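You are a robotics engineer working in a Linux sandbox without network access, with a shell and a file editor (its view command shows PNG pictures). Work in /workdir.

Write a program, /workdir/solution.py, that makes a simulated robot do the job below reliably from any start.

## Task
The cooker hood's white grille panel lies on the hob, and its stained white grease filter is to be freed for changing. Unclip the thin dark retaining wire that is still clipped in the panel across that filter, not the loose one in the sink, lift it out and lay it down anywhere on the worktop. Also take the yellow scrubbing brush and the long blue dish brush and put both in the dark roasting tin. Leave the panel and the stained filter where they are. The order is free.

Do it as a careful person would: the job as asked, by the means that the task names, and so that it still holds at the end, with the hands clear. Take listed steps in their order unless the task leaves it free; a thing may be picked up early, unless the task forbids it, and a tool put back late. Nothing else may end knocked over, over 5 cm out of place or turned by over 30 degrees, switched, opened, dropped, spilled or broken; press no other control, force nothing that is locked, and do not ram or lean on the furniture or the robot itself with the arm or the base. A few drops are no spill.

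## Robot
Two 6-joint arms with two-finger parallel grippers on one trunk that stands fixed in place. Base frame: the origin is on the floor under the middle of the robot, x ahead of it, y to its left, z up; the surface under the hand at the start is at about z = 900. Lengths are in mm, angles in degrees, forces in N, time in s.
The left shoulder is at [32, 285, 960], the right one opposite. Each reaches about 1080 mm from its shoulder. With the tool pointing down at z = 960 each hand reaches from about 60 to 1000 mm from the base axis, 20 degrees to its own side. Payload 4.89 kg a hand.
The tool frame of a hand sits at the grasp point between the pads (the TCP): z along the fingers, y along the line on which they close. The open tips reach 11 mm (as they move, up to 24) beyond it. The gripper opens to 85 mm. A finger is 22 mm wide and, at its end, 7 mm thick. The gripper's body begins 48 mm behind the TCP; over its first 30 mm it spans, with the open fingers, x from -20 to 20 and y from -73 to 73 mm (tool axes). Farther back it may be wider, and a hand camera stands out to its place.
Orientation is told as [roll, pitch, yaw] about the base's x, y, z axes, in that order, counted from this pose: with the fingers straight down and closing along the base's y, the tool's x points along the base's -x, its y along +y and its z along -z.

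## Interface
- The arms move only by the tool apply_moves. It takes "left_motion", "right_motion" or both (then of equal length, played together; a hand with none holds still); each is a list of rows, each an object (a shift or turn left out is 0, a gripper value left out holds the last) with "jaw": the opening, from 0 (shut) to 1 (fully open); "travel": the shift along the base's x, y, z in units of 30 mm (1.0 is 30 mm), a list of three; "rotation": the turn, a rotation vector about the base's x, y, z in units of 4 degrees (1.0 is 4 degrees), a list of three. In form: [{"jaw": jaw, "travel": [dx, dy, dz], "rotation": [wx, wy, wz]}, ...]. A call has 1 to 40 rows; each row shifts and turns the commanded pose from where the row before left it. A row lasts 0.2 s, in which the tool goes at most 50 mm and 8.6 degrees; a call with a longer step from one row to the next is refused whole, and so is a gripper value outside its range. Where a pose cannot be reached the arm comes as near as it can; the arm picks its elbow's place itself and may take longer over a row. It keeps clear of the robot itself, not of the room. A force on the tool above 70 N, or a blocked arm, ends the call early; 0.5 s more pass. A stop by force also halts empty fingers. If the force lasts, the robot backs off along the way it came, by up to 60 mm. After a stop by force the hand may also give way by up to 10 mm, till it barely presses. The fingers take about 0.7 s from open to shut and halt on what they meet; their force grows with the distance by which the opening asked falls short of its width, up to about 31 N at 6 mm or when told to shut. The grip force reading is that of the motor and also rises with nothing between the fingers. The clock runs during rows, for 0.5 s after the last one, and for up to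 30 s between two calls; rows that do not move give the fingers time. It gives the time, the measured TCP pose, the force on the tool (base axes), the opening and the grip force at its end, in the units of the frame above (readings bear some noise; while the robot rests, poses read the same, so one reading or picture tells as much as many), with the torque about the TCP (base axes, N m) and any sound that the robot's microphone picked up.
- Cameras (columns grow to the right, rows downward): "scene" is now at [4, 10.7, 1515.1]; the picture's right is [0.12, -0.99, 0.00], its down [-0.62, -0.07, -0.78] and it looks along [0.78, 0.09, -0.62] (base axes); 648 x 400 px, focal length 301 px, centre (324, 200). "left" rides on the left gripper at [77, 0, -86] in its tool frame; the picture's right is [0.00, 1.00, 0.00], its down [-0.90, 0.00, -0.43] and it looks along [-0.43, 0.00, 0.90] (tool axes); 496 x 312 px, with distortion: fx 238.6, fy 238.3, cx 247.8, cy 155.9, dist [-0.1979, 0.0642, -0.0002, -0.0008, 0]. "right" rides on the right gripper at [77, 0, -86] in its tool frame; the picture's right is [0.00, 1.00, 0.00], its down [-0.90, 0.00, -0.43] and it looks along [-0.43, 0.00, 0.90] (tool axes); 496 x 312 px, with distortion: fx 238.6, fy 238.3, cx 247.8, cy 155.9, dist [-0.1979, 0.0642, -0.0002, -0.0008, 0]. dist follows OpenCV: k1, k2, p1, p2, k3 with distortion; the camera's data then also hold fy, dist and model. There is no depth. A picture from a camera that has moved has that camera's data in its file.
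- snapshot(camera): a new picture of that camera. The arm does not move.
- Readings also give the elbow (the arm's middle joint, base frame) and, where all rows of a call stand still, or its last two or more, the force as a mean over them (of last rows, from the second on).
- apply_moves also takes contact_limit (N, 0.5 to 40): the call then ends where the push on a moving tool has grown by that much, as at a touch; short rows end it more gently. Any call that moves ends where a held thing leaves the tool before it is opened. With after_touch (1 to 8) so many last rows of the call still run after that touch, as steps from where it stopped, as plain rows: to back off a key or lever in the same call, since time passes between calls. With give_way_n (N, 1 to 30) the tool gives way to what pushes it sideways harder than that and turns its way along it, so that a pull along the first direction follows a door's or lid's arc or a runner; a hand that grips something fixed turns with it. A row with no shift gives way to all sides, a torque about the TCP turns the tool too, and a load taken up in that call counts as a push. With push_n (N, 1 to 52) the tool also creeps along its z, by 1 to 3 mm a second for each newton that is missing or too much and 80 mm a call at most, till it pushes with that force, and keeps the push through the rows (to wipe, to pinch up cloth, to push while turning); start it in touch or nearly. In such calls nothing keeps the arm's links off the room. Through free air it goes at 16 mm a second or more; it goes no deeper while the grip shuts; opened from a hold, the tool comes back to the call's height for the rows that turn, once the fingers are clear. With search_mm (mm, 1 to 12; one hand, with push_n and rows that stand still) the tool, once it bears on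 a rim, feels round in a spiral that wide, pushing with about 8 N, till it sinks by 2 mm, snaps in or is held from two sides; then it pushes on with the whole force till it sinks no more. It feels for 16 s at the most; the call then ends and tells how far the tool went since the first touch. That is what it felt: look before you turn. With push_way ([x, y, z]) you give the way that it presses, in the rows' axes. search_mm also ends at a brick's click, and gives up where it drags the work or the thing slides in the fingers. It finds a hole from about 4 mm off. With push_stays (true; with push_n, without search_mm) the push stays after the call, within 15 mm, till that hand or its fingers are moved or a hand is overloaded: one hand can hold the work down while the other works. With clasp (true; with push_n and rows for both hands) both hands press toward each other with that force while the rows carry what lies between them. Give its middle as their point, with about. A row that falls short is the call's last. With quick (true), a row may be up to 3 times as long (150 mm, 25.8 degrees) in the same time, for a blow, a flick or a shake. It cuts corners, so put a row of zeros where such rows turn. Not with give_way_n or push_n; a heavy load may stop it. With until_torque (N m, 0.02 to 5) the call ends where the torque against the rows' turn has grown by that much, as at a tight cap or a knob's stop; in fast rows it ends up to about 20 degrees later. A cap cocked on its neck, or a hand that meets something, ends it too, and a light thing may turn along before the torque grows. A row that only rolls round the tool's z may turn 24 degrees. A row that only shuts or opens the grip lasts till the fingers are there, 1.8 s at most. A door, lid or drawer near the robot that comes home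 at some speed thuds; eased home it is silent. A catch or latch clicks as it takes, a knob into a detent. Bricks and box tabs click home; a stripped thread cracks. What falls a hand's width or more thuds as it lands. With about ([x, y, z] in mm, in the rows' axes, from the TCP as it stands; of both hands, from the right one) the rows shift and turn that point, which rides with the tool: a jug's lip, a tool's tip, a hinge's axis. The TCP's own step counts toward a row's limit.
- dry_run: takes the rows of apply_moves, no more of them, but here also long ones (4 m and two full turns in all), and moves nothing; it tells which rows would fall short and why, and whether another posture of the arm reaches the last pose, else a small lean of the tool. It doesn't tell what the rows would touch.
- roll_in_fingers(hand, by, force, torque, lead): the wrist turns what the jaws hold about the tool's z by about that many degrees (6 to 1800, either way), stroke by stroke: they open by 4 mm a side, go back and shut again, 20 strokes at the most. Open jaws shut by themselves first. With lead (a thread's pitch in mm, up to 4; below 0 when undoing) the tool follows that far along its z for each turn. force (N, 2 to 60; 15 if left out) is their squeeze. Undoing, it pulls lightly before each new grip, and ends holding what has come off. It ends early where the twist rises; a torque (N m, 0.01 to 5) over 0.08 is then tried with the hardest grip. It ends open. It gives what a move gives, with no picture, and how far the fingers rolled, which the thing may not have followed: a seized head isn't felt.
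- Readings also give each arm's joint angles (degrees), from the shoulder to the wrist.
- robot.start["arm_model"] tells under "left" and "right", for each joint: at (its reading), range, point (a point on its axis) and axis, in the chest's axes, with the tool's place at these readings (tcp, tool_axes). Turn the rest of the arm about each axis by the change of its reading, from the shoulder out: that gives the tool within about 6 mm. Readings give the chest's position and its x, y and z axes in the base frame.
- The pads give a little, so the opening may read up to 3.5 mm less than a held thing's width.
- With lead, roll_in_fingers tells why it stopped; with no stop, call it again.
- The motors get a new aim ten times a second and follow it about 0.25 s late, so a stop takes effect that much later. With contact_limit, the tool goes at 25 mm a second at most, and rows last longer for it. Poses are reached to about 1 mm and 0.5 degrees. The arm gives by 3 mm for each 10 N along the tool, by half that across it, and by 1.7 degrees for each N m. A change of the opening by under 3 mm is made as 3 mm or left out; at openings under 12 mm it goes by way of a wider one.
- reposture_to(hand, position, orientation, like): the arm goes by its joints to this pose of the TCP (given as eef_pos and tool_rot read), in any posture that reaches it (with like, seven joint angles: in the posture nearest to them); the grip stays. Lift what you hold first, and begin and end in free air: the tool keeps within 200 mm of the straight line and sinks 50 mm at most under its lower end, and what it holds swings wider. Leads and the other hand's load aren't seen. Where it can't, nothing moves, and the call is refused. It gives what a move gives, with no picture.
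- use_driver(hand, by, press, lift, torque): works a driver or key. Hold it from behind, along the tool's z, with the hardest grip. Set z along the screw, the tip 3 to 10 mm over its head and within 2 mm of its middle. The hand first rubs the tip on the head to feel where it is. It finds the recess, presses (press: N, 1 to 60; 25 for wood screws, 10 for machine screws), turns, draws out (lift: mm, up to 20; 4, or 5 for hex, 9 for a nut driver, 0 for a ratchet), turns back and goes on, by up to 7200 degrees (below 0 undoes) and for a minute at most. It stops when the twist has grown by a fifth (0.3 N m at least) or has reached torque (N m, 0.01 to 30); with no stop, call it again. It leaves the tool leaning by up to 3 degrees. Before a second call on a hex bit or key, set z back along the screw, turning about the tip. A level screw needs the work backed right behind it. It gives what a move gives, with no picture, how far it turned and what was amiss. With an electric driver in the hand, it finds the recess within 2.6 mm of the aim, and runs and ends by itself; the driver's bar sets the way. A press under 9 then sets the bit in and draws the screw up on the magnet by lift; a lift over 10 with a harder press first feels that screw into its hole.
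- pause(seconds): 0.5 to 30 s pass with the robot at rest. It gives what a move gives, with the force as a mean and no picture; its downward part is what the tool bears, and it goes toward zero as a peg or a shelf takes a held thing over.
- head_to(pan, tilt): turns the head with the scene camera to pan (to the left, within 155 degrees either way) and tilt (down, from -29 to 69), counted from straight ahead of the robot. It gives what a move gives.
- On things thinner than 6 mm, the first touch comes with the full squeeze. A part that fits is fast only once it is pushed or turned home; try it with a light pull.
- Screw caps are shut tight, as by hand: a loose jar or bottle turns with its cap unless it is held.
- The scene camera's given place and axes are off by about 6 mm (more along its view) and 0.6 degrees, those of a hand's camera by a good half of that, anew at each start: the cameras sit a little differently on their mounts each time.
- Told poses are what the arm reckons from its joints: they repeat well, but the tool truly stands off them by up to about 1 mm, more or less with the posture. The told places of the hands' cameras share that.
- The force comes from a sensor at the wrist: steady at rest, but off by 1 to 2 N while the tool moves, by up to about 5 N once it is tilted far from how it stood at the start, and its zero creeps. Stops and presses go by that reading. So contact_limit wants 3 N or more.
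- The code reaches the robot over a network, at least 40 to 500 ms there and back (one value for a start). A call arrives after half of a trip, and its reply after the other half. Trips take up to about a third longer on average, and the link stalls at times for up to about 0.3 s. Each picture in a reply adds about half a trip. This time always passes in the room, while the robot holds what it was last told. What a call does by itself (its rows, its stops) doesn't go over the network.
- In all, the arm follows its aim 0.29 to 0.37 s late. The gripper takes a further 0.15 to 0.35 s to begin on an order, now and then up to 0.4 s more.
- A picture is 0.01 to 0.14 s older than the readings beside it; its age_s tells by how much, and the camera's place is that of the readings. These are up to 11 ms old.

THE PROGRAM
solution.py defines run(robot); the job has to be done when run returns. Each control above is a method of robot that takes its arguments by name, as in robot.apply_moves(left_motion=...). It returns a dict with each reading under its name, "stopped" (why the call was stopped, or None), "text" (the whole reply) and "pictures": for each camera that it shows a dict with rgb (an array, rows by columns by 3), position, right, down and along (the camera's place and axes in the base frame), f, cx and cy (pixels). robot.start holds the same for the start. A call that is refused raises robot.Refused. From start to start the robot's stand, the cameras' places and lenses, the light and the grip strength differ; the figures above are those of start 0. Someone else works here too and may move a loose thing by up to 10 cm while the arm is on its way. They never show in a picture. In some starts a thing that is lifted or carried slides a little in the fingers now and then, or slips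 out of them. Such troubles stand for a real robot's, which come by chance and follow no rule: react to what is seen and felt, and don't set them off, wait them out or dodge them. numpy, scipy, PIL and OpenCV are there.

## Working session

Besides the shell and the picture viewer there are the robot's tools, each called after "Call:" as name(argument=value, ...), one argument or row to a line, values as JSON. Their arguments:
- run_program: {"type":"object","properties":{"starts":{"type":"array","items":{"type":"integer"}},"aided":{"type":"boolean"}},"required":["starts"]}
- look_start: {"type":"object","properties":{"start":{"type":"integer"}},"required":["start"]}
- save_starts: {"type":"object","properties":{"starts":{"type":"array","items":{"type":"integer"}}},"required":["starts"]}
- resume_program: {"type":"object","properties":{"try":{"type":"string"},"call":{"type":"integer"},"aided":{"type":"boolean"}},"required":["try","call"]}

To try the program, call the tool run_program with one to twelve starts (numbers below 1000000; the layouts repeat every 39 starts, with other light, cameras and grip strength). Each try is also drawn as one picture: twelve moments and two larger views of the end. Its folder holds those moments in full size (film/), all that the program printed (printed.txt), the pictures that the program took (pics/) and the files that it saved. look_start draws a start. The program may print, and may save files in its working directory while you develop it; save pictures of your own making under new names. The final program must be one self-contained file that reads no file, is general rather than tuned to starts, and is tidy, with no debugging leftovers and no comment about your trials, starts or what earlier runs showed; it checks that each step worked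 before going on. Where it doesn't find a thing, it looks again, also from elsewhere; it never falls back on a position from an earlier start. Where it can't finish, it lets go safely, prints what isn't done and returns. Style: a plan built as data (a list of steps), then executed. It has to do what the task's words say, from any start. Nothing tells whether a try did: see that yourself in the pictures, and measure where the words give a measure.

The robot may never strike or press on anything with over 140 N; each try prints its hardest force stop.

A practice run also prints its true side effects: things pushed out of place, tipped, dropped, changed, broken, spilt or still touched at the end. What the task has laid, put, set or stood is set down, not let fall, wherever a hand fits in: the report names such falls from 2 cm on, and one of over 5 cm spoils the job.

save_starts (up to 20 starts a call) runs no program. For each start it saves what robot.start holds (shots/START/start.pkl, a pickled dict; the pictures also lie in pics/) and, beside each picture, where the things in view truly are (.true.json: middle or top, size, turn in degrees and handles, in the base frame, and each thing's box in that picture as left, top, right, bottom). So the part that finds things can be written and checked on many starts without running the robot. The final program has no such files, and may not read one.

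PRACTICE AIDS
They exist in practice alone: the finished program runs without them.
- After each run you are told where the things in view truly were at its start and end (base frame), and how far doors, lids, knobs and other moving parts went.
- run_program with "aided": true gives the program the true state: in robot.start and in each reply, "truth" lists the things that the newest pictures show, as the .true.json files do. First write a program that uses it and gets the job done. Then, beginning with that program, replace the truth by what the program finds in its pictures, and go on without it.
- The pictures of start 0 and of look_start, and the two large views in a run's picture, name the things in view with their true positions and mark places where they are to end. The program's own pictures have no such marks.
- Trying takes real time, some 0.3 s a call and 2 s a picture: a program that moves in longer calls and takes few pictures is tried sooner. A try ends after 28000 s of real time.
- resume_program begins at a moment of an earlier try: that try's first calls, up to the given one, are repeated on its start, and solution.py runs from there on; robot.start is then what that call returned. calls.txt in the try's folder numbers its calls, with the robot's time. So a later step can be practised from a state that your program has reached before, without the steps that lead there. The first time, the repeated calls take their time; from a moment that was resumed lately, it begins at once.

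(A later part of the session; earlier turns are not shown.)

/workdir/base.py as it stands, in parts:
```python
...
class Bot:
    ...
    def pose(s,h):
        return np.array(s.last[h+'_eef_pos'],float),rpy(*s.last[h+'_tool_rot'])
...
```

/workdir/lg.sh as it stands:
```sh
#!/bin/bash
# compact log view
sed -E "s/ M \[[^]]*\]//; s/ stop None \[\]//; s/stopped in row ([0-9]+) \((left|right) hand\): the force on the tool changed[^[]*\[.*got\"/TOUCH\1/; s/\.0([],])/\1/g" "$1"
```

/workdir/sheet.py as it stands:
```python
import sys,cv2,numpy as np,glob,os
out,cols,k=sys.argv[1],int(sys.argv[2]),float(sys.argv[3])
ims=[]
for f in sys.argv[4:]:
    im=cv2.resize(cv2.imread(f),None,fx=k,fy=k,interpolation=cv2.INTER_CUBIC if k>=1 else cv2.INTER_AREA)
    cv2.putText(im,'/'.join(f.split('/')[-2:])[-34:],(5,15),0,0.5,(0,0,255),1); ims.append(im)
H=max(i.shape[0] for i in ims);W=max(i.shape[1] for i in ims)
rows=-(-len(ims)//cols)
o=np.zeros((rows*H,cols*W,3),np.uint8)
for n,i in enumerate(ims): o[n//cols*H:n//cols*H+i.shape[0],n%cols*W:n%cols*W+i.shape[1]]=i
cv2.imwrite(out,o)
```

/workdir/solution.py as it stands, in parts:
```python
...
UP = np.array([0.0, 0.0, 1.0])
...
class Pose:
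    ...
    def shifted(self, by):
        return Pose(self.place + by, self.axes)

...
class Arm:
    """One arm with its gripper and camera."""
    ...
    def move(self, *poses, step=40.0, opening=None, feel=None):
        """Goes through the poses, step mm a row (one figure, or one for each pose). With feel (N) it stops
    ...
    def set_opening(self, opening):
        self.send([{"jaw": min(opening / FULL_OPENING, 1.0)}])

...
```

```bash
cd /workdir; wc -l runs/013_start0/log.txt; head -130 runs/013_start0/log.txt | cut -c1-200
```

```text
531 runs/013_start0/log.txt
   STEP find_filter_and_tin
l t4.1 [ 289.3  469.3 1320.2] l[-0.1 -0.4] tw0 F[0.4 0.5 0. ] o85.2 0.0   
r t6.0 [ 329.8 -339.7 1319.9] l[ 0.1 -0.2] tw0 F[ 1.4 -0.8  0.3] o85.2 0.0   
   PIC 1 scene TRUE scrubbing brush ([837.0, -170.0, 991.0], 0.0, 0) TRUE roasting tin ([505.0, 150.0, 932.0], -90.0, 0) TRUE dish brush ([917.0, -217.0, 990.0], -92.0, 10)
   tin score 0.75 [503. 149. 900.]
   STEP true_head_camera
r t10.8 [ 475.5  148.9 1251.2] l[-0.3 -5.9] tw0 F[ 0.6 -1.3  0.4] o85.2 0.1   
   PIC 2 right
   fingers -39.85 44.9 0.18
   tin score 0.69 [506. 146. 900.]
r t15.2 [ 329.5 -339.  1319.3] l[ 0.6 -0.1] tw0 F[-0.2 -0.9  0.3] o85.2 0.1   
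   PIC 3 scene
   tin score 0.75 [501. 150. 900.]
   head error [-5.  4.  0.]
   PIC 4 scene
   tin score 0.75 [507. 147. 900.]
r t21.5 [ 926.1 -235.6 1138.4] l[-11.7 -24.1] tw-25 F[ 0.8 -1.7 -0.7] o85.2 0.1   
   PIC 5 right
   fingers -40.35 44.4 0.12
r t24.7 [ 935.1 -287.6 1141.1] l[ 10.1 -21.8] tw25 F[-0.9 -2.3  1.9] o85.2 0.0   
   PIC 6 right
   fingers -39.35 45.4 0.25
   fit dish brush 0.14 [ 916.5 -220.3  992.7] [ 0.7 -7.3 87.5] 957.53
   STEP reach_for_brush
   fit scrubbing brush 0.87 [ 867.2 -171.   994.7] [-175.4  -26.8 -158.9] 937.88
   grip Grip(at=(-18, 0, 27), across=(0, 1, 0), width=18, skew=90, cost=0.0) [ 916.1 -231.   996.6] [ 6.2 -6.5  0. ] 87.11
r t28.7 [ 907.  -239.4 1076. ] l[ 6.5 -6.7] tw87 F[-0.5 -0.8  2.2] o38.1 0.1   
   PIC 7 right
   fingers -15.55 21.2 0.15
   fit dish brush 0.41 [ 915.6 -220.2  994.2] [ 1.4 -7.4 87.5] 958.72
r t30.4 [ 908.2 -238.  1057. ] l[ 6.1 -6.3] tw87 F[-0.1 -1.6  1.1] o38.1 0.0   
r t34.1 [ 915.7 -230.4  998. ] l[ 6.1 -6.3] tw87 F[-0.5 -1.5  2. ] o37.6 0.0 {'contact_limit': 3.5}  
   STEP grip_brush
   PIC 8 right
   fingers -15.55 21.45 0.05
   fit dish brush 0.53 [ 915.6 -220.3  994.1] [ 1.2 -7.6 87.7] 958.19
r t36.2 [ 915.7 -230.4  998.2] l[ 6.1 -6.3] tw87 F[-0.1 -1.5  2.2] o18.4 31.1   
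   STEP carry_brush
   PIC 9 scene TRUE dish brush ([918.0, -217.0, 990.0], -92.0, 10) TRUE retaining wire ([861.0, 97.0, 954.0], -90.0, 0)
   tin score 0.75 [508. 145. 900.]
   place [563.4 125.8 931.2] [-1.3 -7.2  0. ] 89.98 [1104, 1113, 1118, 1125, 1126, 1126, 1126, 1124, 1123, 1025, 1023, 1022, 1021, 1020, 1018, 1017, 1016, 1016]
r t45.8 [ 624.9   63.3 1018.6] l[-0.6 -7.2] tw90 F[ 1.3 -1.7 -0.1] o18.4 31.3   
r t47.8 [ 562.4  126.5 1016.1] l[-1.  -7.3] tw90 F[ 0.7 -2.1 -0.2] o18.4 30.5   
   STEP set_brush_down
   PIC 10 scene TRUE dish brush ([564.0, 139.0, 1006.0], -90.0, 3)
   tin score 0.64 [506. 143. 900.]
   tin again Pose(place=array([506., 143., 900.]), axes=array([[ 0., -1.,  0.],
       [ 1.,  0.,  0.],
       [ 0.,  0.,  1.]])) [508. 145. 900.]
   PIC 11 right
   fingers -10.7 9.3 0.03
   tin score 0.13 [503. 161. 900.]
   tin again by hand None
r t54.4 [563.7 125.4 933.9] l[-1.4 -7.4] tw90 F[ 0.  -0.7  1.5] o18.4 30.7 {'contact_limit': 5.0} stopped in row 23 (right hand): the force on the tool changed by as mu 
r t55.9 [563.7 125.4 933.8] l[-1.4 -7.4] tw90 F[-0.3 -0.6  0.7] o34.9 0.2   
r t57.5 [ 554.5  126.9 1003. ] l[-1.4 -7.4] tw90 F[ 1.4 -1.2 -0.2] o34.9 0.1   
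r t62.6 [ 329.4 -339.4 1320.4] l[ 0.1 -0.2] tw0 F[ 0.9 -0.7  0. ] o34.9 0.0   
   PIC 12 scene TRUE dish brush ([565.0, 138.0, 924.0], -91.0, 0)
   tin score 0.73 [506. 146. 900.]
r t67.2 [ 539.8  125.6 1149. ] l[-2.6 -5.2] tw-25 F[ 1.3 -1.6 -0.5] o85.2 0.0   
   PIC 13 right
   fingers -40.1 44.9 0.21
r t69.9 [ 539.6  127.8 1149.7] l[ 2.5 -5.3] tw25 F[ 0.2 -1.4 -0.3] o85.2 0.0   
   PIC 14 right
   fingers -39.6 45.4 0.24
   fit dish brush 0.37 [561.6 137.6 935.8] [-8.5  5.5 88.8] 902.57
r t74.3 [ 328.8 -339.5 1321. ] l[ 0.1 -0.2] tw-0 F[ 0.8 -1.  -0.3] o85.2 0.1   
   PIC 15 scene
   tin score 0.73 [507. 147. 900.]
r t78.9 [ 859.9 -166.1 1146.2] l[ -7.7 -16. ] tw-25 F[ 0.  -2.1 -0.7] o85.2 0.1   
   PIC 16 right
   fingers -42.35 44.9 0.05
r t82.1 [ 868.8 -193.3 1147.4] l[  6.6 -13.8] tw25 F[-1.1 -1.   1.8] o85.2 0.0   
   PIC 17 right
   fingers -39.6 45.4 0.29
   fit scrubbing brush 0.5 [ 838.6 -170.3  992.1] [-0.2  5.7  1.5] 943.36
   STEP reach_for_brush
   grip Grip(at=(-8, 0, 74), across=(0, 1, 0), width=26, skew=28, cost=0.0) [ 837.4 -170.2 1024.4] [ 0. -0.  0.] 1.47
r t84.7 [ 837.9 -170.5 1104.1] l[-0.1  0.2] tw2 F[ 1.1 -0.4  0. ] o46.4 0.2   
   PIC 18 right
   fingers -19.95 26.05 0.2
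   fit scrubbing brush 0.42 [ 837.6 -170.   991.4] [-0.2  4.   0.9] 944.7
r t86.4 [ 835.4 -169.1 1084.1] l[ 0.  -0.1] tw1 F[ 0.6 -1.7  1.2] o46.4 0.0   
r t90.2 [ 835.3 -170.2 1023.7] l[ 0.  -0.1] tw2 F[ 0.7 -1.   0.1] o46.4 0.1 {'contact_limit': 3.5}  
   STEP grip_brush
   PIC 19 right
   fingers -19.95 25.55 0.15
   fit scrubbing brush 1.08 [ 837.6 -170.   991. ] [0.2 4.1 0.9] 944.17
r t92.8 [ 835.4 -170.2 1023.8] l[ 0.  -0.2] tw2 F[ 1.1 -1.4  0.4] o25.7 30.9   
   STEP carry_brush
   PIC 20 scene TRUE scrubbing brush ([837.0, -171.0, 991.0], 2.0, 0)
   tin score 0.75 [508. 145. 900.]
   place [463.  138.4 978.5] [ 4.3 -0.2  0. ] 90.9 [1069, 1069, 1069, 1069, 1069, 1069, 1069, 1068, 1068, 1067, 1067, 1066, 1065, 1065, 1064, 1063, 1063]
r t101.6 [ 464.5  136.8 1064.2] l[ 4.  -0.1] tw91 F[ 1.  -1.  -0.9] o25.7 31.3   
   STEP set_brush_down
   PIC 21 scene TRUE scrubbing brush ([465.0, 141.0, 1026.0], 91.0, 4)
   tin score 0.71 [512. 140. 900.]
   tin again Pose(place=array([512., 140., 900.]), axes=array([[-0.1, -1. ,  0. ],
       [ 1. , -0.1,  0. ],
       [ 0. ,  0. ,  1. ]])) [508. 145. 900.]
   PIC 22 right TRUE scrubbing brush ([465.0, 141.0, 1025.0], 91.0, 4)
   fingers -6.35 16.4 0.03
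   tin score 0.2 [494. 194. 900.]
   tin again by hand None
r t107.1 [462.8 138.1 994.7] l[ 4.3 -0.3] tw91 F[-0.5 -0.8  0.8] o25.7 31.2 {'contact_limit': 5.0} stopped in row 17 (right hand): the force on the tool changed by as mu 
r t109.0 [462.8 138.1 994.7] l[ 4.3 -0.3] tw91 F[-0.6 -1.1  0.8] o42.0 0.0   
r t110.7 [ 462.7  132.8 1064.9] l[ 4.3 -0.3] tw91 F[ 0.5 -1.2  0.7] o42.0 0.1   
r t114.8 [ 329.9 -338.9 1320. ] l[ 0.2 -0.2] tw0 F[ 0.2 -1.4  0.8] o42.0 0.0   
   PIC 23 scene TRUE scrubbing brush ([463.0, 143.0, 946.0], 91.0, 0)
   tin score 0.71 [515. 143. 900.]
r t120.3 [ 461.   118.7 1150.3] l[-2.5 -5.4] tw-25 F[ 1.  -2.2  0.5] o85.2 0.0   
   PIC 24 right
   fingers -40.85 44.4 0.1
r t124.0 [ 460.2  122.2 1149.2] l[ 2.3 -5.3] tw25 F[ 0.  -0.9  0.6] o85.2 0.0   
   PIC 25 right
   fingers -39.6 45.15 0.22
   fit scrubbing brush 1.9 [458.6 119.8 946.8] [ 23.8  34.6 -79. ] 873.18
r t126.2 [ 461.7  122.3 1150.1] l[ 0.  -6.3] tw0 F[ 0.5 -0.8  0.2] o85.2 0.1   
   PIC 26 right
   fingers -40.1 44.9 0.2
r t128.6 [ 461.2  124.5 1150.2] l[ 3.8 -4.4] tw40 F[ 0.2 -1.6  1.1] o85.2 0.1   
   PIC 27 right
   fingers -39.35 45.15 0.24
   fit scrubbing brush 1.71 [459.6 118.2 941.5] [ 23.5  35.6 -80.2] 867.19
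r t132.0 [ 776.2  -46.9 1235.2] l[ -0.  -20.7] tw-0 F[ 0.6 -1.3  1.4] o85.2 0.0   
   PIC 28 right
   fingers -40.1 45.15 0.2
r t135.4 [ 513.1  143.4 1206.4] l[-0.1 -0.6] tw-0 F[ 0.7 -0.4  0.6] o85.2 0.0   
   PIC 29 right
   fingers -39.85 45.4 0.19
```

View /workdir/runs/013_start0/film.png

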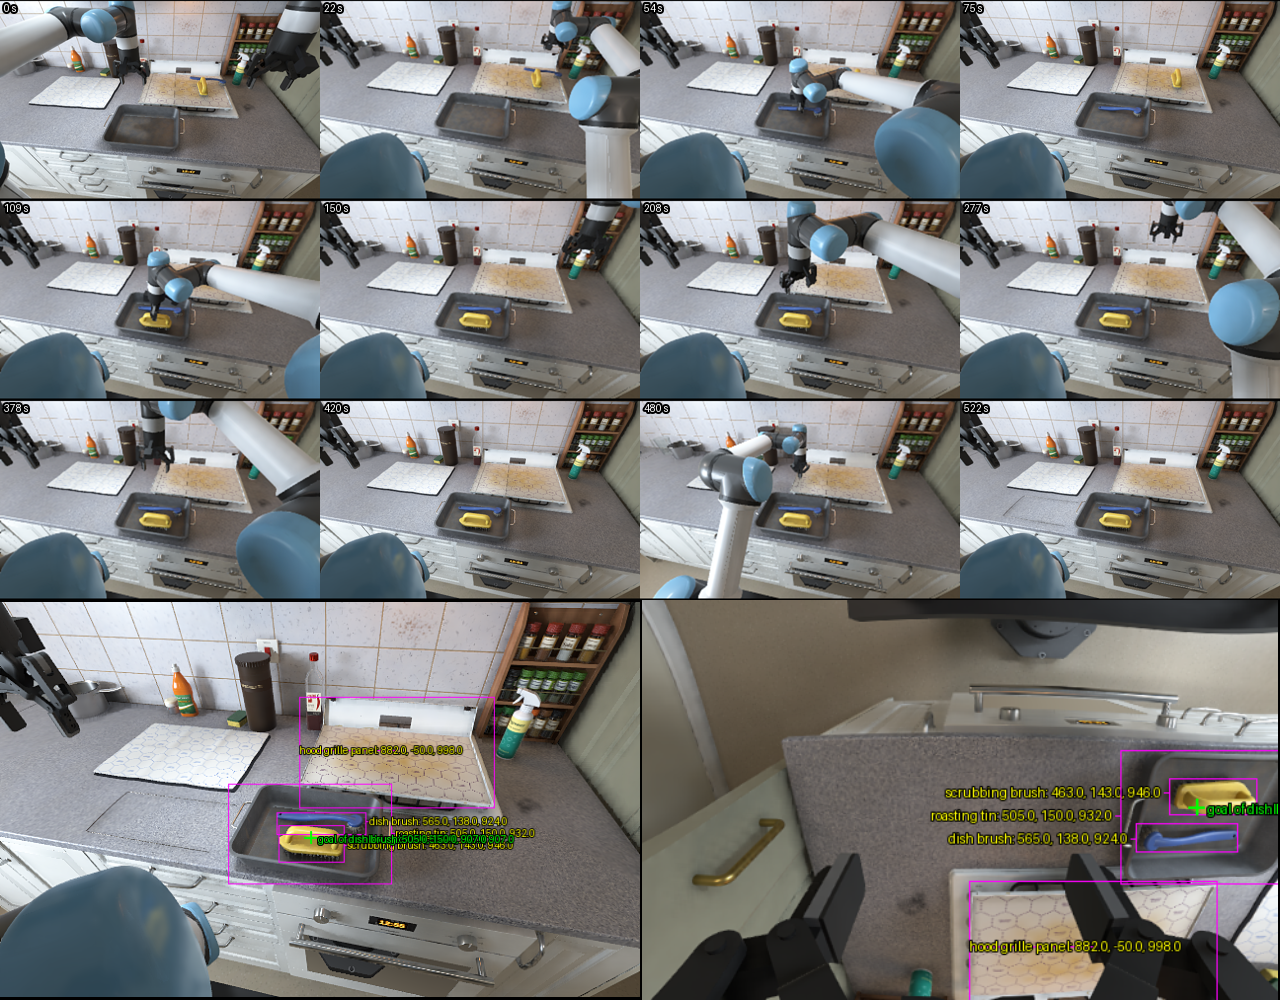

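```bash
cd /workdir; tail -75 runs/013_start0/log.txt | cut -c1-220; ls runs/013_start0/pics | head -8
```

```text
l t430.6 [ 764.1    2.9 1085.4] l[  0.  -18.2] tw-0 F[0.  0.1 0.8] o85.2 0.0   
   PIC 125 left
   fingers -40.6 43.15 0.18
   wire 0.75 [870.4  97.4 954.9] [179.6   0.4  -0. ]
   wire room 0.0 952.83 956.97
   STEP straddle_wire
l t435.9 [ 810.8  187.6 1046.9] l[-0.   0.1] tw0 F[ 0.6 -0.3  0.1] o14.8 0.1   
l t437.8 [810.5 187.6 993.5] l[-0.   0.1] tw0 F[0.6 0.  0.1] o14.8 0.0   
   PIC 126 left
   fingers -5.65 8.1 0.12
   miss 0.91 0.92 [810.5 186.7 977.2] 0.86
l t439.5 [811.1 186.8 989.6] l[-0.   0.1] tw1 F[0.4 0.6 0.4] o14.8 0.0   
   PIC 127 left
   fingers -6.15 7.85 0.12
   miss 0.1 0.91 [810.5 186.7 977.2] 0.86
l t443.0 [811.1 186.6 972.1] l[-0.   0.1] tw1 F[ 0.8 -0.1  0.8] o14.8 0.1 {'contact_limit': 3.5} stopped in row 12 (left hand): the force on the tool changed by as muc 
l t444.0 [811.  186.6 972.2] l[-0.   0.1] tw1 F[ 0.4 -0.1  0.5] o14.8 0.0   
   side [-0.5 -0.1  5. ]
   STEP pinch_wire
l t445.1 [810.8 186.6 978.7] l[ 0.  -0.2] tw1 F[ 0.6 -0.3  1.4] o2.0 0.1  stopped in row 1 (left hand): the force on the tool passed its limit a 
   PRINT unclip the wire and lay it on the worktop: stopped in row 1 (left hand): the force on the tool passed its limit at 70 N (the readings are from after the stop); the commanded pose is now the measured one
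l t446.2 [811.5 186.8 974.9] l[ 0. -0.] tw1 F[ 0.   0.1 -0.1] o18.0 0.0   
l t447.8 [ 811.5  186.8 1044.4] l[ 0. -0.] tw1 F[ 0.4  0.4 -0.5] o18.0 0.1   
l t453.0 [ 289.7  469.6 1320.1] l[ 0.1 -0.4] tw0 F[ 0.2 -0.4 -0.5] o18.0 0.1   
   PIC 128 scene
   tin score 0.7 [514. 142. 900.]
l t458.7 [ 841.2   98.  1116.4] l[  0.3 -14.5] tw0 F[-0.5  0.1  0.3] o85.2 0.1   
   PIC 129 left
   fingers -37.6 42.4 0.08
l t460.8 [ 796.3  177.8 1106.5] l[ -0.4 -15.2] tw-0 F[ 0.3 -0.1  0.1] o85.2 0.0   
   PIC 130 left
   fingers -40.1 43.15 0.12
l t463.0 [ 756.8   37.6 1090.6] l[ -0.1 -15.1] tw0 F[-0.1  0.4  0.1] o85.2 0.0   
   PIC 131 left
   fingers -40.85 42.65 0.18
   wire 0.82 [872.5  97.9 953.8] [0.2 0.  0.7]
   wire room 0.0 953.5 954.12
   STEP straddle_wire
l t468.1 [ 810.9  187.4 1046.4] l[0.2 0.1] tw0 F[ 0.4 -0.1  0.7] o15.1 0.0   
l t470.0 [811.2 187.1 992.6] l[-0.3 -0. ] tw1 F[ 0.  -0.3  0.4] o15.1 0.1   
   PIC 132 left
   fingers -5.8 8.2 0.12
   miss -0.32 0.87 [811.4 187.4 976.6] 0.71
l t473.7 [811.6 186.7 973.6] l[0.2 0.1] tw1 F[-0.1 -0.7  2.1] o15.1 0.1 {'contact_limit': 3.5} stopped in row 13 (left hand): the force on the tool changed by as muc 
l t474.8 [811.6 186.7 973.6] l[0.2 0.1] tw1 F[ 0.2 -0.3  1.8] o15.1 0.1   
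   side [-0.2 -0.7  3. ]
   STEP pinch_wire
l t476.7 [811.6 186.6 973.6] l[0.2 0.1] tw1 F[ 0.1 -0.5  0.7] o2.4 24.7   
   STEP unclip_wire
   spot [412.5 540.2 924. ] 90.0 [-59.8 -89.5  19.4]
l t479.6 [811.9 186.6 987.8] l[0.3 0.1] tw1 F[ 0.5 -0.1 -0.6] o2.0 24.0 {'contact_limit': 25}  ['heard: pop']
l t483.6 [ 811.7  187.3 1163.7] l[0.2 0. ] tw0 F[ 0.1  0.2 -0.4] o2.0 24.4   
   STEP lay_wire
l t490.7 [ 573.3  540.  1112.9] l[ 0.1 -0.1] tw90 F[ 0.1 -0.2  0.3] o2.0 24.3   
l t496.4 [412.8 539.7 937.1] l[-0.   0.2] tw90 F[0.3 0.6 0. ] o2.0 24.8   
l t498.9 [412.9 539.5 924. ] l[0.  0.2] tw90 F[ 0.  -0.3  1.4] o2.0 24.6 {'contact_limit': 3.5} stopped in row 9 (left hand): the force on the tool changed by as much 
l t500.4 [412.9 539.5 924.2] l[0.  0.2] tw90 F[0.5 0.  1. ] o18.0 0.0   
l t502.1 [412.8 539.5 993.9] l[0.1 0.1] tw90 F[ 0.9  0.2 -0.4] o18.0 0.0   
l t506.6 [ 290.2  470.5 1319.3] l[-0.3  0.1] tw-0 F[ 0.   0.2 -0.2] o18.0 0.0   
   PIC 133 scene
   tin score 0.71 [515. 143. 900.]
l t510.4 [ 515.4  600.6 1063.7] l[ 0.1 -0.1] tw0 F[0.  0.8 0.4] o84.8 0.0   
   PIC 134 left TRUE retaining wire ([502.0, 589.0, 902.0], 0.0, 0)
   fingers -39.15 41.6 0.18
l t513.0 [ 469.5  679.4 1053.9] l[-0.2  0.2] tw0 F[0.1 0.3 0.4] o84.8 0.1   
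   PIC 135 left
   fingers -40.4 41.85 0.14
l t515.8 [ 429.9  540.1 1038.4] l[0.  0.1] tw0 F[ 0.6 -0.3  0.5] o84.8 0.1   
   PIC 136 left
   fingers -40.4 42.85 0.18
   wire 0.68 [509.4 586.8 901.3] [-0.7  0.9 89.7]
   wire room 4.84 897.36 905.18
   STEP clear_hands
l t521.6 [ 289.7  470.2 1320.1] l[ 0.2 -0.2] tw0 F[ 0.3  0.4 -0.6] o84.8 0.0   
   PRINT Not done: put the scrubbing brush in the tin
000_left.json
000_left.png
000_right.json
000_right.png
000_scene.json
000_scene.png
005_scene.json
005_scene.png
```

```bash
cd /workdir; for d in runs/01[012]_*; do echo $d; ./lg.sh $d/printed.txt | grep -E "^(touch|jaw|pop| ) ?left" | head -7 | tail -5 | cut -c1-170; done; cat runs/013_start0/calls.txt | sed -n '255,275p' | cut -c1-250
```

```text
runs/010_start0
touch left t 11.0 [809.9, 187, 973.9] [0, 0, 0.3] F [0, 0.6, 2] open 15.6 0.1 stop TOUCH12]
 left t 12.1 [809.9, 187, 974] [0, 0, 0.3] F [0.4, 0.5, 0.8] open 15.6 0.0
jaw left t 17.9 [809.8, 186.9, 974] [-0.1, 0, -0.1] F [0.8, -2.5, 0.2] open 2.4 10.4
pop left t 19.4 [809.9, 187.1, 977] [0, 0, 0] F [0.6, 0.5, 0.3] open 2.0 11.1 stop None ['heard: pop']
pop left t 20.9 [809.7, 187, 979.3] [0, 0.1, 0] F [-0.5, 0.1, -0.7] open 2.4 11.0
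runs/010_start1
touch left t 12.1 [823.5, 236.5, 973.2] [-0.1, -0.1, 0] F [-0.2, -0.2, 0.8] open 15.7 0.0 stop TOUCH12]
 left t 13.2 [823.5, 236.6, 973.3] [-0.1, -0.1, 0] F [-0.2, -0.1, 0.3] open 15.7 0.1
jaw left t 15.1 [823.5, 236.5, 973.3] [-0.1, -0.1, 0] F [-0.6, -0.2, -0.3] open 2.1 31.5
pop left t 16.5 [823.6, 236.4, 976.9] [-0.1, 0, 0] F [-0.3, 0.4, -1.5] open 2.1 31.0 stop None ['heard: pop']
pop left t 18.0 [823.4, 236.4, 979.5] [-0.1, 0, 0] F [-1, 0.6, -0.5] open 2.1 30.7
runs/011_start0
jaw left t 31.0 [809.9, 187.1, 974.1] [0.3, 0, 0.1] F [0.4, -0.1, -0.1] open 16.0 0.0
 left t 32.1 [809.9, 187.1, 973.8] [0.3, 0, 0.1] F [0.3, 0, 1] open 16.0 0.0
jaw left t 35.2 [809.8, 187.6, 973.8] [0.1, -0.1, 0.2] F [0, 0.4, 2.3] open 15.6 0.1
 left t 36.3 [809.7, 188.4, 973.6] [0, -0.1, 0.1] F [0, -0.4, 3] open 16.0 0.0
jaw left t 40.4 [809.6, 187.3, 973.8] [-0.4, -0.2, 0.1] F [-0.2, -0.3, 1.8] open 16.0 0.0
runs/012_start2
touch left t 10.0 [823.6, 237.1, 972.7] [0.1, -0.2, 0] F [0.1, 0.1, 1] open 16.1 0.1 stop TOUCH12]
 left t 10.9 [823.6, 237.1, 972.7] [0.1, -0.2, 0] F [0, 0.1, 0.5] open 16.1 0.0
jaw left t 12.6 [823.6, 236.9, 972.8] [0, -0.2, -0.1] F [-0.7, -0.3, -0.3] open 2.1 33.1
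pop left t 14.9 [823.8, 236.9, 984.9] [0.1, -0.2, 0] F [0, 0.1, -0.6] open 2.1 34.1 stop None ['heard: pop']
 left t 17.2 [822.1, 236.9, 1079.6] [0.1, -0.1, 0] F [0.3, -0.4, -0.4] open 2.1 33.3
runs/012_start3
touch left t 10.3 [809.9, 186.2, 973.4] [0, 0.1, 0] F [-0.5, -0.2, 1] open 15.6 0.1 stop TOUCH12]
 left t 11.2 [809.8, 186.2, 973.4] [0, 0.1, 0] F [-0.4, 0.1, 0.8] open 15.6 0.0
jaw left t 13.1 [809.8, 186.6, 973.5] [0.1, 0.1, 0] F [-0.9, 1.9, 0.3] open 2.1 17.0
pop left t 15.5 [810.3, 186.6, 985.3] [0, 0.1, 0] F [-0.1, -0.1, -0.4] open 2.1 16.8 stop None ['heard: pop']
 left t 17.8 [808.9, 187.4, 1079.7] [0, 0.1, 0] F [0, 0.3, -0.7] open 2.1 16.6
runs/012_start4
touch left t 13.8 [822.8, 237, 973.4] [0.1, 0, 0] F [0.1, 0.2, 0.8] open 15.6 0.0 stop TOUCH12]
 left t 15.1 [822.8, 237, 973.4] [0.1, 0, 0] F [0, 0.3, 0.7] open 15.6 0.0
jaw left t 16.8 [822.8, 236.8, 973.5] [0.1, 0, 0] F [0.9, -0.9, -0.4] open 2.0 21.9
pop left t 19.5 [823, 236.7, 985.6] [0.1, 0, 0] F [0.1, -0.4, -0.6] open 2.0 20.9 stop None ['heard: pop']
 left t 22.2 [822.9, 236.4, 1079.7] [0.1, 0, 0] F [0, 0, -0.5] open 2.0 20.6
runs/012_start5
touch left t 14.1 [823.3, 236.7, 974.8] [-0.1, 0, 0.2] F [0, 0.1, 1.5] open 14.7 0.0 stop TOUCH11]
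 left t 15.4 [823.2, 236.7, 974.9] [-0.1, 0, 0.2] F [0, -0.2, 1.2] open 14.7 0.0
jaw left t 21.6 [823.1, 237.3, 975] [0, 0, 0.2] F [-0.7, 2.6, 0.5] open 2.4 7.3
jaw left t 23.4 [823.1, 237.3, 975.1] [0, 0, 0.2] F [-0.6, 0, 0.4] open 14.7 0.0
jaw left t 25.6 [823.1, 237.3, 975.1] [0, 0, 0.1] F [-1, 0.4, 0.3] open 2.1 21.5
runs/012_start6
touch left t 12.1 [809.8, 186.6, 973.4] [-0.1, 0, 0] F [0.2, -0.4, 1.4] open 15.5 0.0 stop TOUCH11]
 left t 13.2 [809.8, 186.7, 973.4] [-0.1, 0, 0] F [0, -0.1, 1.2] open 15.5 0.0
jaw left t 14.9 [809.8, 186.5, 973.5] [-0.1, 0, 0] F [0, -0.7, 0.7] open 2.0 25.5
pop left t 17.4 [809.4, 186.5, 985.5] [-0.1, 0.1, 0] F [0.1, 0, -0.4] open 2.0 25.7 stop None ['heard: pop']
 left t 19.9 [809.2, 187.5, 1080] [-0.1, 0.1, -0.1] F [-0.1, -0.2, -0.6] open 2.0 26.0
runs/012_start7
touch left t 9.5 [824.1, 236.8, 974.1] [0.1, 0, -0.1] F [0.1, 0.1, 1.1] open 15.7 0.1 stop TOUCH10]
 left t 10.3 [824.1, 236.8, 974.2] [0.1, 0, -0.1] F [0.2, 0.5, 0.9] open 15.7 0.0
jaw left t 11.6 [824.1, 236.3, 974.3] [0, -0.1, -0.1] F [0.9, -2.1, 0] open 2.1 17.3
pop left t 13.8 [824, 236.9, 986.3] [0.1, 0, -0.1] F [0.2, 0, -0.8] open 2.1 17.1 stop None ['heard: pop']
 left t 16.1 [822.9, 236.4, 1079.6] [0.1, 0, -0.1] F [0.1, 0.3, -0.7] open 2.1 17.8
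runs/012_start8
touch left t 12.1 [823.3, 236.3, 972.8] [0.1, -0.1, -0.1] F [-0.3, 0.3, 1.3] open 15.5 0.0 stop TOUCH12]
 left t 13.2 [823.4, 236.3, 972.8] [0.1, -0.1, -0.1] F [-0.6, 0.1, 1.2] open 15.5 0.1
jaw left t 15.0 [823.3, 236.2, 972.9] [0.1, -0.1, -0.2] F [-0.8, 0.1, 0.4] open 2.0 19.0
pop left t 17.5 [823.1, 236.3, 984.6] [0.1, -0.1, -0.1] F [-0.4, 0.6, -0.7] open 2.0 18.6 stop None ['heard: pop']
 left t 20.1 [823.4, 237.3, 1079.8] [0.1, -0.1, -0.1] F [-0.6, 0, -0.1] open 2.0 19.0
runs/012_start9
touch left t 10.1 [809.7, 186.7, 973.4] [0, 0.1, 0] F [0.3, 0.3, 0.8] open 15.6 0.2 stop TOUCH11]
 left t 11.0 [809.7, 186.7, 973.4] [0, 0.1, 0] F [0.1, 0.4, 1] open 15.6 0.1
jaw left t 16.7 [809.6, 186.8, 973.5] [0, 0.1, 0] F [-0.2, 0.7, 0.8] open 2.0 8.0
jaw left t 18.4 [809.6, 186.8, 973.6] [0, 0.1, 0] F [0.3, 0.1, 0.9] open 15.0 0.1
jaw left t 19.8 [809.6, 186.8, 973.6] [0, 0.1, 0] F [0.4, 0.3, 0.6] open 2.0 17.7
255 428.1 s apply_moves
256 428.4 s snapshot
257 430.6 s apply_moves
258 430.7 s snapshot
259 435.9 s apply_moves
260 437.8 s apply_moves
261 438.0 s snapshot
262 439.5 s apply_moves
263 439.7 s snapshot
264 443.0 s apply_moves
265 444.0 s apply_moves
266 445.1 s apply_moves
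267 446.2 s apply_moves
268 447.8 s apply_moves
269 453.0 s apply_moves
270 453.2 s snapshot
271 458.7 s apply_moves
272 458.8 s snapshot
273 460.8 s apply_moves
274 461.0 s snapshot
275 463.0 s apply_moves
```

```bash
cd /workdir; ls runs/013_start0/pics/*_left.png | tail -14; ls runs/013_start0/pics/*.png | sed -n '4,32p'
```

```text
runs/013_start0/pics/000_left.png
runs/013_start0/pics/286_left.png
runs/013_start0/pics/288_left.png
runs/013_start0/pics/290_left.png
runs/013_start0/pics/293_left.png
runs/013_start0/pics/295_left.png
runs/013_start0/pics/305_left.png
runs/013_start0/pics/307_left.png
runs/013_start0/pics/309_left.png
runs/013_start0/pics/312_left.png
runs/013_start0/pics/328_left.png
runs/013_start0/pics/330_left.png
runs/013_start0/pics/332_left.png
runs/013_start0/pics/005_scene.png
runs/013_start0/pics/007_right.png
runs/013_start0/pics/010_scene.png
runs/013_start0/pics/011_scene.png
runs/013_start0/pics/014_right.png
runs/013_start0/pics/016_right.png
runs/013_start0/pics/019_right.png
runs/013_start0/pics/023_right.png
runs/013_start0/pics/025_scene.png
runs/013_start0/pics/029_scene.png
runs/013_start0/pics/030_right.png
runs/013_start0/pics/037_scene.png
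runs/013_start0/pics/039_right.png
runs/013_start0/pics/042_right.png
runs/013_start0/pics/044_scene.png
runs/013_start0/pics/046_right.png
runs/013_start0/pics/049_right.png
runs/013_start0/pics/051_right.png
runs/013_start0/pics/055_right.png
runs/013_start0/pics/057_scene.png
runs/013_start0/pics/060_scene.png
runs/013_start0/pics/061_right.png
runs/013_start0/pics/068_scene.png
runs/013_start0/pics/070_right.png
runs/013_start0/pics/073_right.png
runs/013_start0/pics/075_right.png
runs/013_start0/pics/077_right.png
runs/013_start0/pics/080_right.png
runs/013_start0/pics/082_right.png
```

```bash
cd /workdir; cat src/[a-e]_*.py > solution.py; cat >> solution.py <<'E'
np.set_printoptions(precision=1, suppress=True, linewidth=200)
def note(*a): pass
last={}
def trace(arm,r,o): last.update(r)
def run(robot):
    arm=Arm(robot,'left'); p0=arm.pose
    def say(tag): print(tag,last['time_s'],arm.pose.place,last['left_ft_force'],arm.opening,arm.squeeze,(last['stopped'] or '')[:60])
    for step,back in ((2,.4),(2,.4),(2,.4),(.6,.4),(.6,1),(.6,1.5),(.6,2),(.6,2.5),(.6,3),(.6,1),(2,1),(2,1)):
        try:
            arm.move(Pose(np.r_[p0.place[:2],982+np.random.rand()*2],p0.axes),step=4)
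            arm.move(Pose(np.r_[p0.place[:2],963],p0.axes),step=step,feel=3.5); say(f'{step} touch')
            arm.move(arm.pose.shifted(back*UP)); say(f'   back {back}')
            arm.set_opening(0); say('   shut')
        except Setback as e: say('   !!')
        arm.set_opening(15)
E
```

```text
(no output)
```

Call:
resume_program(
  try="013_start0",
  call=263,
  aided=true,
)

```text
start 0: the program ran to its end; ended at 552 s after 60 calls; force stops 2, the hardest at 70 N; side effects: grease filter old is still touched; picture: runs/014_start0/film.png
truly, at the start (base frame, mm): hood grille panel middle [882.0, -50.0, 998.0], turned -90.0 degrees; scrubbing brush middle [837.0, -170.0, 991.0], turned 0.0 degrees; roasting tin middle [505.0, 150.0, 932.0], turned -90.0 degrees; dish brush middle [917.0, -217.0, 990.0], turned -92.0 degrees; oven mode dial middle [347.0, 92.0, 806.0], turned to 0.0 degrees (shut 0.0, open 270.0); retaining wire middle [861.0, 97.0, 954.0], turned -90.0 degrees
truly, at the end (base frame, mm): hood grille panel middle [882.0, -50.0, 998.0], turned -90.0 degrees; scrubbing brush middle [463.0, 143.0, 946.0], turned 91.0 degrees; roasting tin middle [505.0, 150.0, 932.0], turned -90.0 degrees; dish brush middle [565.0, 138.0, 924.0], turned -91.0 degrees; retaining wire middle [860.0, 97.0, 954.0], turned -90.0 degrees; left pan support middle [900.0, 84.0, 925.0], turned -90.0 degrees; used grease filter middle [862.0, -47.0, 948.0], its own corners [[678.0, 219.0, 948.0], [678.0, -314.0, 948.0], [1048.0, -314.0, 948.0], [1046.0, 219.0, 948.0]], 100% lying open; right pan support middle [898.0, -133.0, 925.0], turned -90.0 degrees; spaghetti tin middle [1088.0, 495.0, 1037.0], turned -90.0 degrees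; top drawer unit drawer middle [607.0, 523.0, 778.0], slid to 0.0 (shut 0.0, open 475.0)
truly, parts that move: oven mode dial turns from 0 (shut) to 270 (open) degrees: 0 at the start, 0 to 0 on the way, 0 at the end; front left knob turns from 0 (shut) to 170 (open) degrees: 0 at the start, 0 to 0 on the way, 0 at the end; top drawer unit drawer slides from 0 (shut) to 475 (open) mm: 0 at the start, 0 to 0 on the way, 0 at the end; oven temperature dial turns from 0 (shut) to 260 (open) degrees: 0 at the start, 0 to 0 on the way, 0 at the end
1.  186.8 972.1] [0.3, 0.1, 1.0] 15.1 0.2 stopped in row 8 (left hand): the force on the tool changed 
   back 0.4 459.4 [811.  186.8 972.1] [0.4, 0.2, 0.5] 15.1 0.1 
   !! 460.5 [811.2 187.2 976.8] [0.5, 0.0, 0.6] 7.7 0.1 stopped in row 1 (left hand): the force on the tool passed i
0.6 touch 467.2 [810.8 186.6 973.9] [0.6, 0.1, 1.6] 14.8 0.1 stopped in row 18 (left hand): the force on the tool changed
   back 0.4 468.3 [810.8 186.5 974. ] [0.4, 0.5, 1.0] 14.8 0.1 
   shut 469.8 [810.8 186.7 974. ] [0.8, 0.9, 0.3] 2.4 24.8 
0.6 touch 481.7 [810.5 187.1 973.9] [0.4, 0.4, 1.2] 14.8 0.0 stopped in row 19 (left hand): the force on the tool changed
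   back 1 482.9 [810.6 186.8 974.9] [0.2, 0.2, 0.6] 14.8 0.1 
   shut 484.3 [810.7 186.5 975. ] [0.5, -0.7, 0.6] 2.0 24.6 
0.6 touch 491.6 [811.1 187.1 973.7] [0.5, -0.2, 0.9] 14.8 0.1 stopped in row 19 (left hand): the force on the tool changed
   back 1.5 492.7 [811.2 186.9 974.8] [0.1, -0.2, -0.2] 14.8 0.0 
   shut 494.2 [811.2 186.9 974.9] [-0.7, -0.1, 0.2] 2.4 25.2 
0.6 touch 501.8 [810.3 187.2 973.7] [0.2, 0.5, 0.6] 14.8 0.0 stopped in row 20 (left hand): the force on the tool changed
   back 2 502.8 [810.  187.3 975.4] [0.7, 0.5, -0.2] 14.8 0.0 
   shut 504.3 [810.1 187.1 975.5] [0.4, -0.3, 0.2] 2.0 25.5 
0.6 touch 511.9 [811.  187.  973.9] [0.4, 0.5, 0.8] 14.8 0.0 stopped in row 21 (left hand): the force on the tool changed
   back 2.5 512.9 [811.  186.9 975.9] [-0.1, 0.1, -0.1] 14.8 0.0 
   shut 514.4 [811.  186.9 975.9] [-0.9, 0.2, 0.1] 2.0 25.0 
0.6 touch 522.0 [810.7 186.8 973.8] [0.5, 0.7, 0.6] 14.8 0.0 stopped in row 20 (left hand): the force on the tool changed
   back 3 523.1 [810.5 186.9 976.4] [0.5, 0.1, -0.6] 14.8 0.0 
   shut 524.6 [810.5 187.1 978.7] [-1.0, 1.0, 3.2] 0.0 21.4 
0.6 touch 532.3 [811.3 186.3 973.8] [0.2, 0.4, 0.8] 14.8 0.2 stopped in row 22 (left hand): the force on the tool changed
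   back 1 533.4 [811.  186.3 974.9] [0.2, 0.4, -0.1] 14.8 0.0 
   shut 534.9 [811.  186.5 975. ] [0.3, 1.6, 0.0] 2.0 24.8 
2 touch 540.5 [810.8 186.5 973.7] [0.6, -0.2, 1.3] 14.8 0.0 stopped in row 7 (left hand): the force on the tool changed 
   back 1 541.6 [810.7 186.5 974.8] [0.9, 0.1, -0.3] 14.8 0.1 
   shut 543.0 [810.8 186.6 974.9] [0.0, 0.6, -0.2] 2.4 24.5 
2 touch 548.1 [811.1 187.2 973.7] [0.3, 0.7, 1.6] 14.8 0.1 stopped in row 8 (left hand): the force on the tool changed 
   back 1 549.1 [810.8 187.1 974.8] [0.5, 0.1, 0.1] 14.8 0.0 
   shut 550.8 [810.8 186.8 975. ] [0.3, -1.0, 0.1] 2.0 24.8
```

```bash
cd /workdir; head -14 runs/014_start0/printed.txt | cut -c1-200; python3 sheet.py v/a.png 3 1 runs/013_start0/pics/{068_scene,070_right,073_right,293_left,295_left,286_left,328_left,330_left,332_left}.png
```

```text
2 touch 443.4 [810.9 186.6 973.8] [0.3, 0.5, 0.0] 14.8 0.0 stopped in row 8 (left hand): the force on the tool changed 
   back 0.4 444.5 [810.9 186.6 974.1] [0.0, 0.4, 0.0] 14.8 0.0 
   shut 445.9 [810.8 186.7 974. ] [0.2, 1.1, -0.1] 2.0 24.5 
2 touch 451.3 [810.8 187.2 972. ] [0.2, -0.4, 0.8] 14.8 0.1 stopped in row 8 (left hand): the force on the tool changed 
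   back 0.4 452.3 [810.8 187.1 972.1] [0.3, 0.0, 0.2] 14.8 0.0 
   !! 453.4 [811.  187.1 975.1] [0.2, 0.1, -0.6] 14.5 0.2 stopped in row 1 (left hand): the force on the tool passed i
2 touch 458.4 [811.  186.8 972.1] [0.3, 0.1, 1.0] 15.1 0.2 stopped in row 8 (left hand): the force on the tool changed 
   back 0.4 459.4 [811.  186.8 972.1] [0.4, 0.2, 0.5] 15.1 0.1 
   !! 460.5 [811.2 187.2 976.8] [0.5, 0.0, 0.6] 7.7 0.1 stopped in row 1 (left hand): the force on the tool passed i
0.6 touch 467.2 [810.8 186.6 973.9] [0.6, 0.1, 1.6] 14.8 0.1 stopped in row 18 (left hand): the force on the tool changed
   back 0.4 468.3 [810.8 186.5 974. ] [0.4, 0.5, 1.0] 14.8 0.1 
   shut 469.8 [810.8 186.7 974. ] [0.8, 0.9, 0.3] 2.4 24.8 
0.6 touch 481.7 [810.5 187.1 973.9] [0.4, 0.4, 1.2] 14.8 0.0 stopped in row 19 (left hand): the force on the tool changed
   back 1 482.9 [810.6 186.8 974.9] [0.2, 0.2, 0.6] 14.8 0.1 
```

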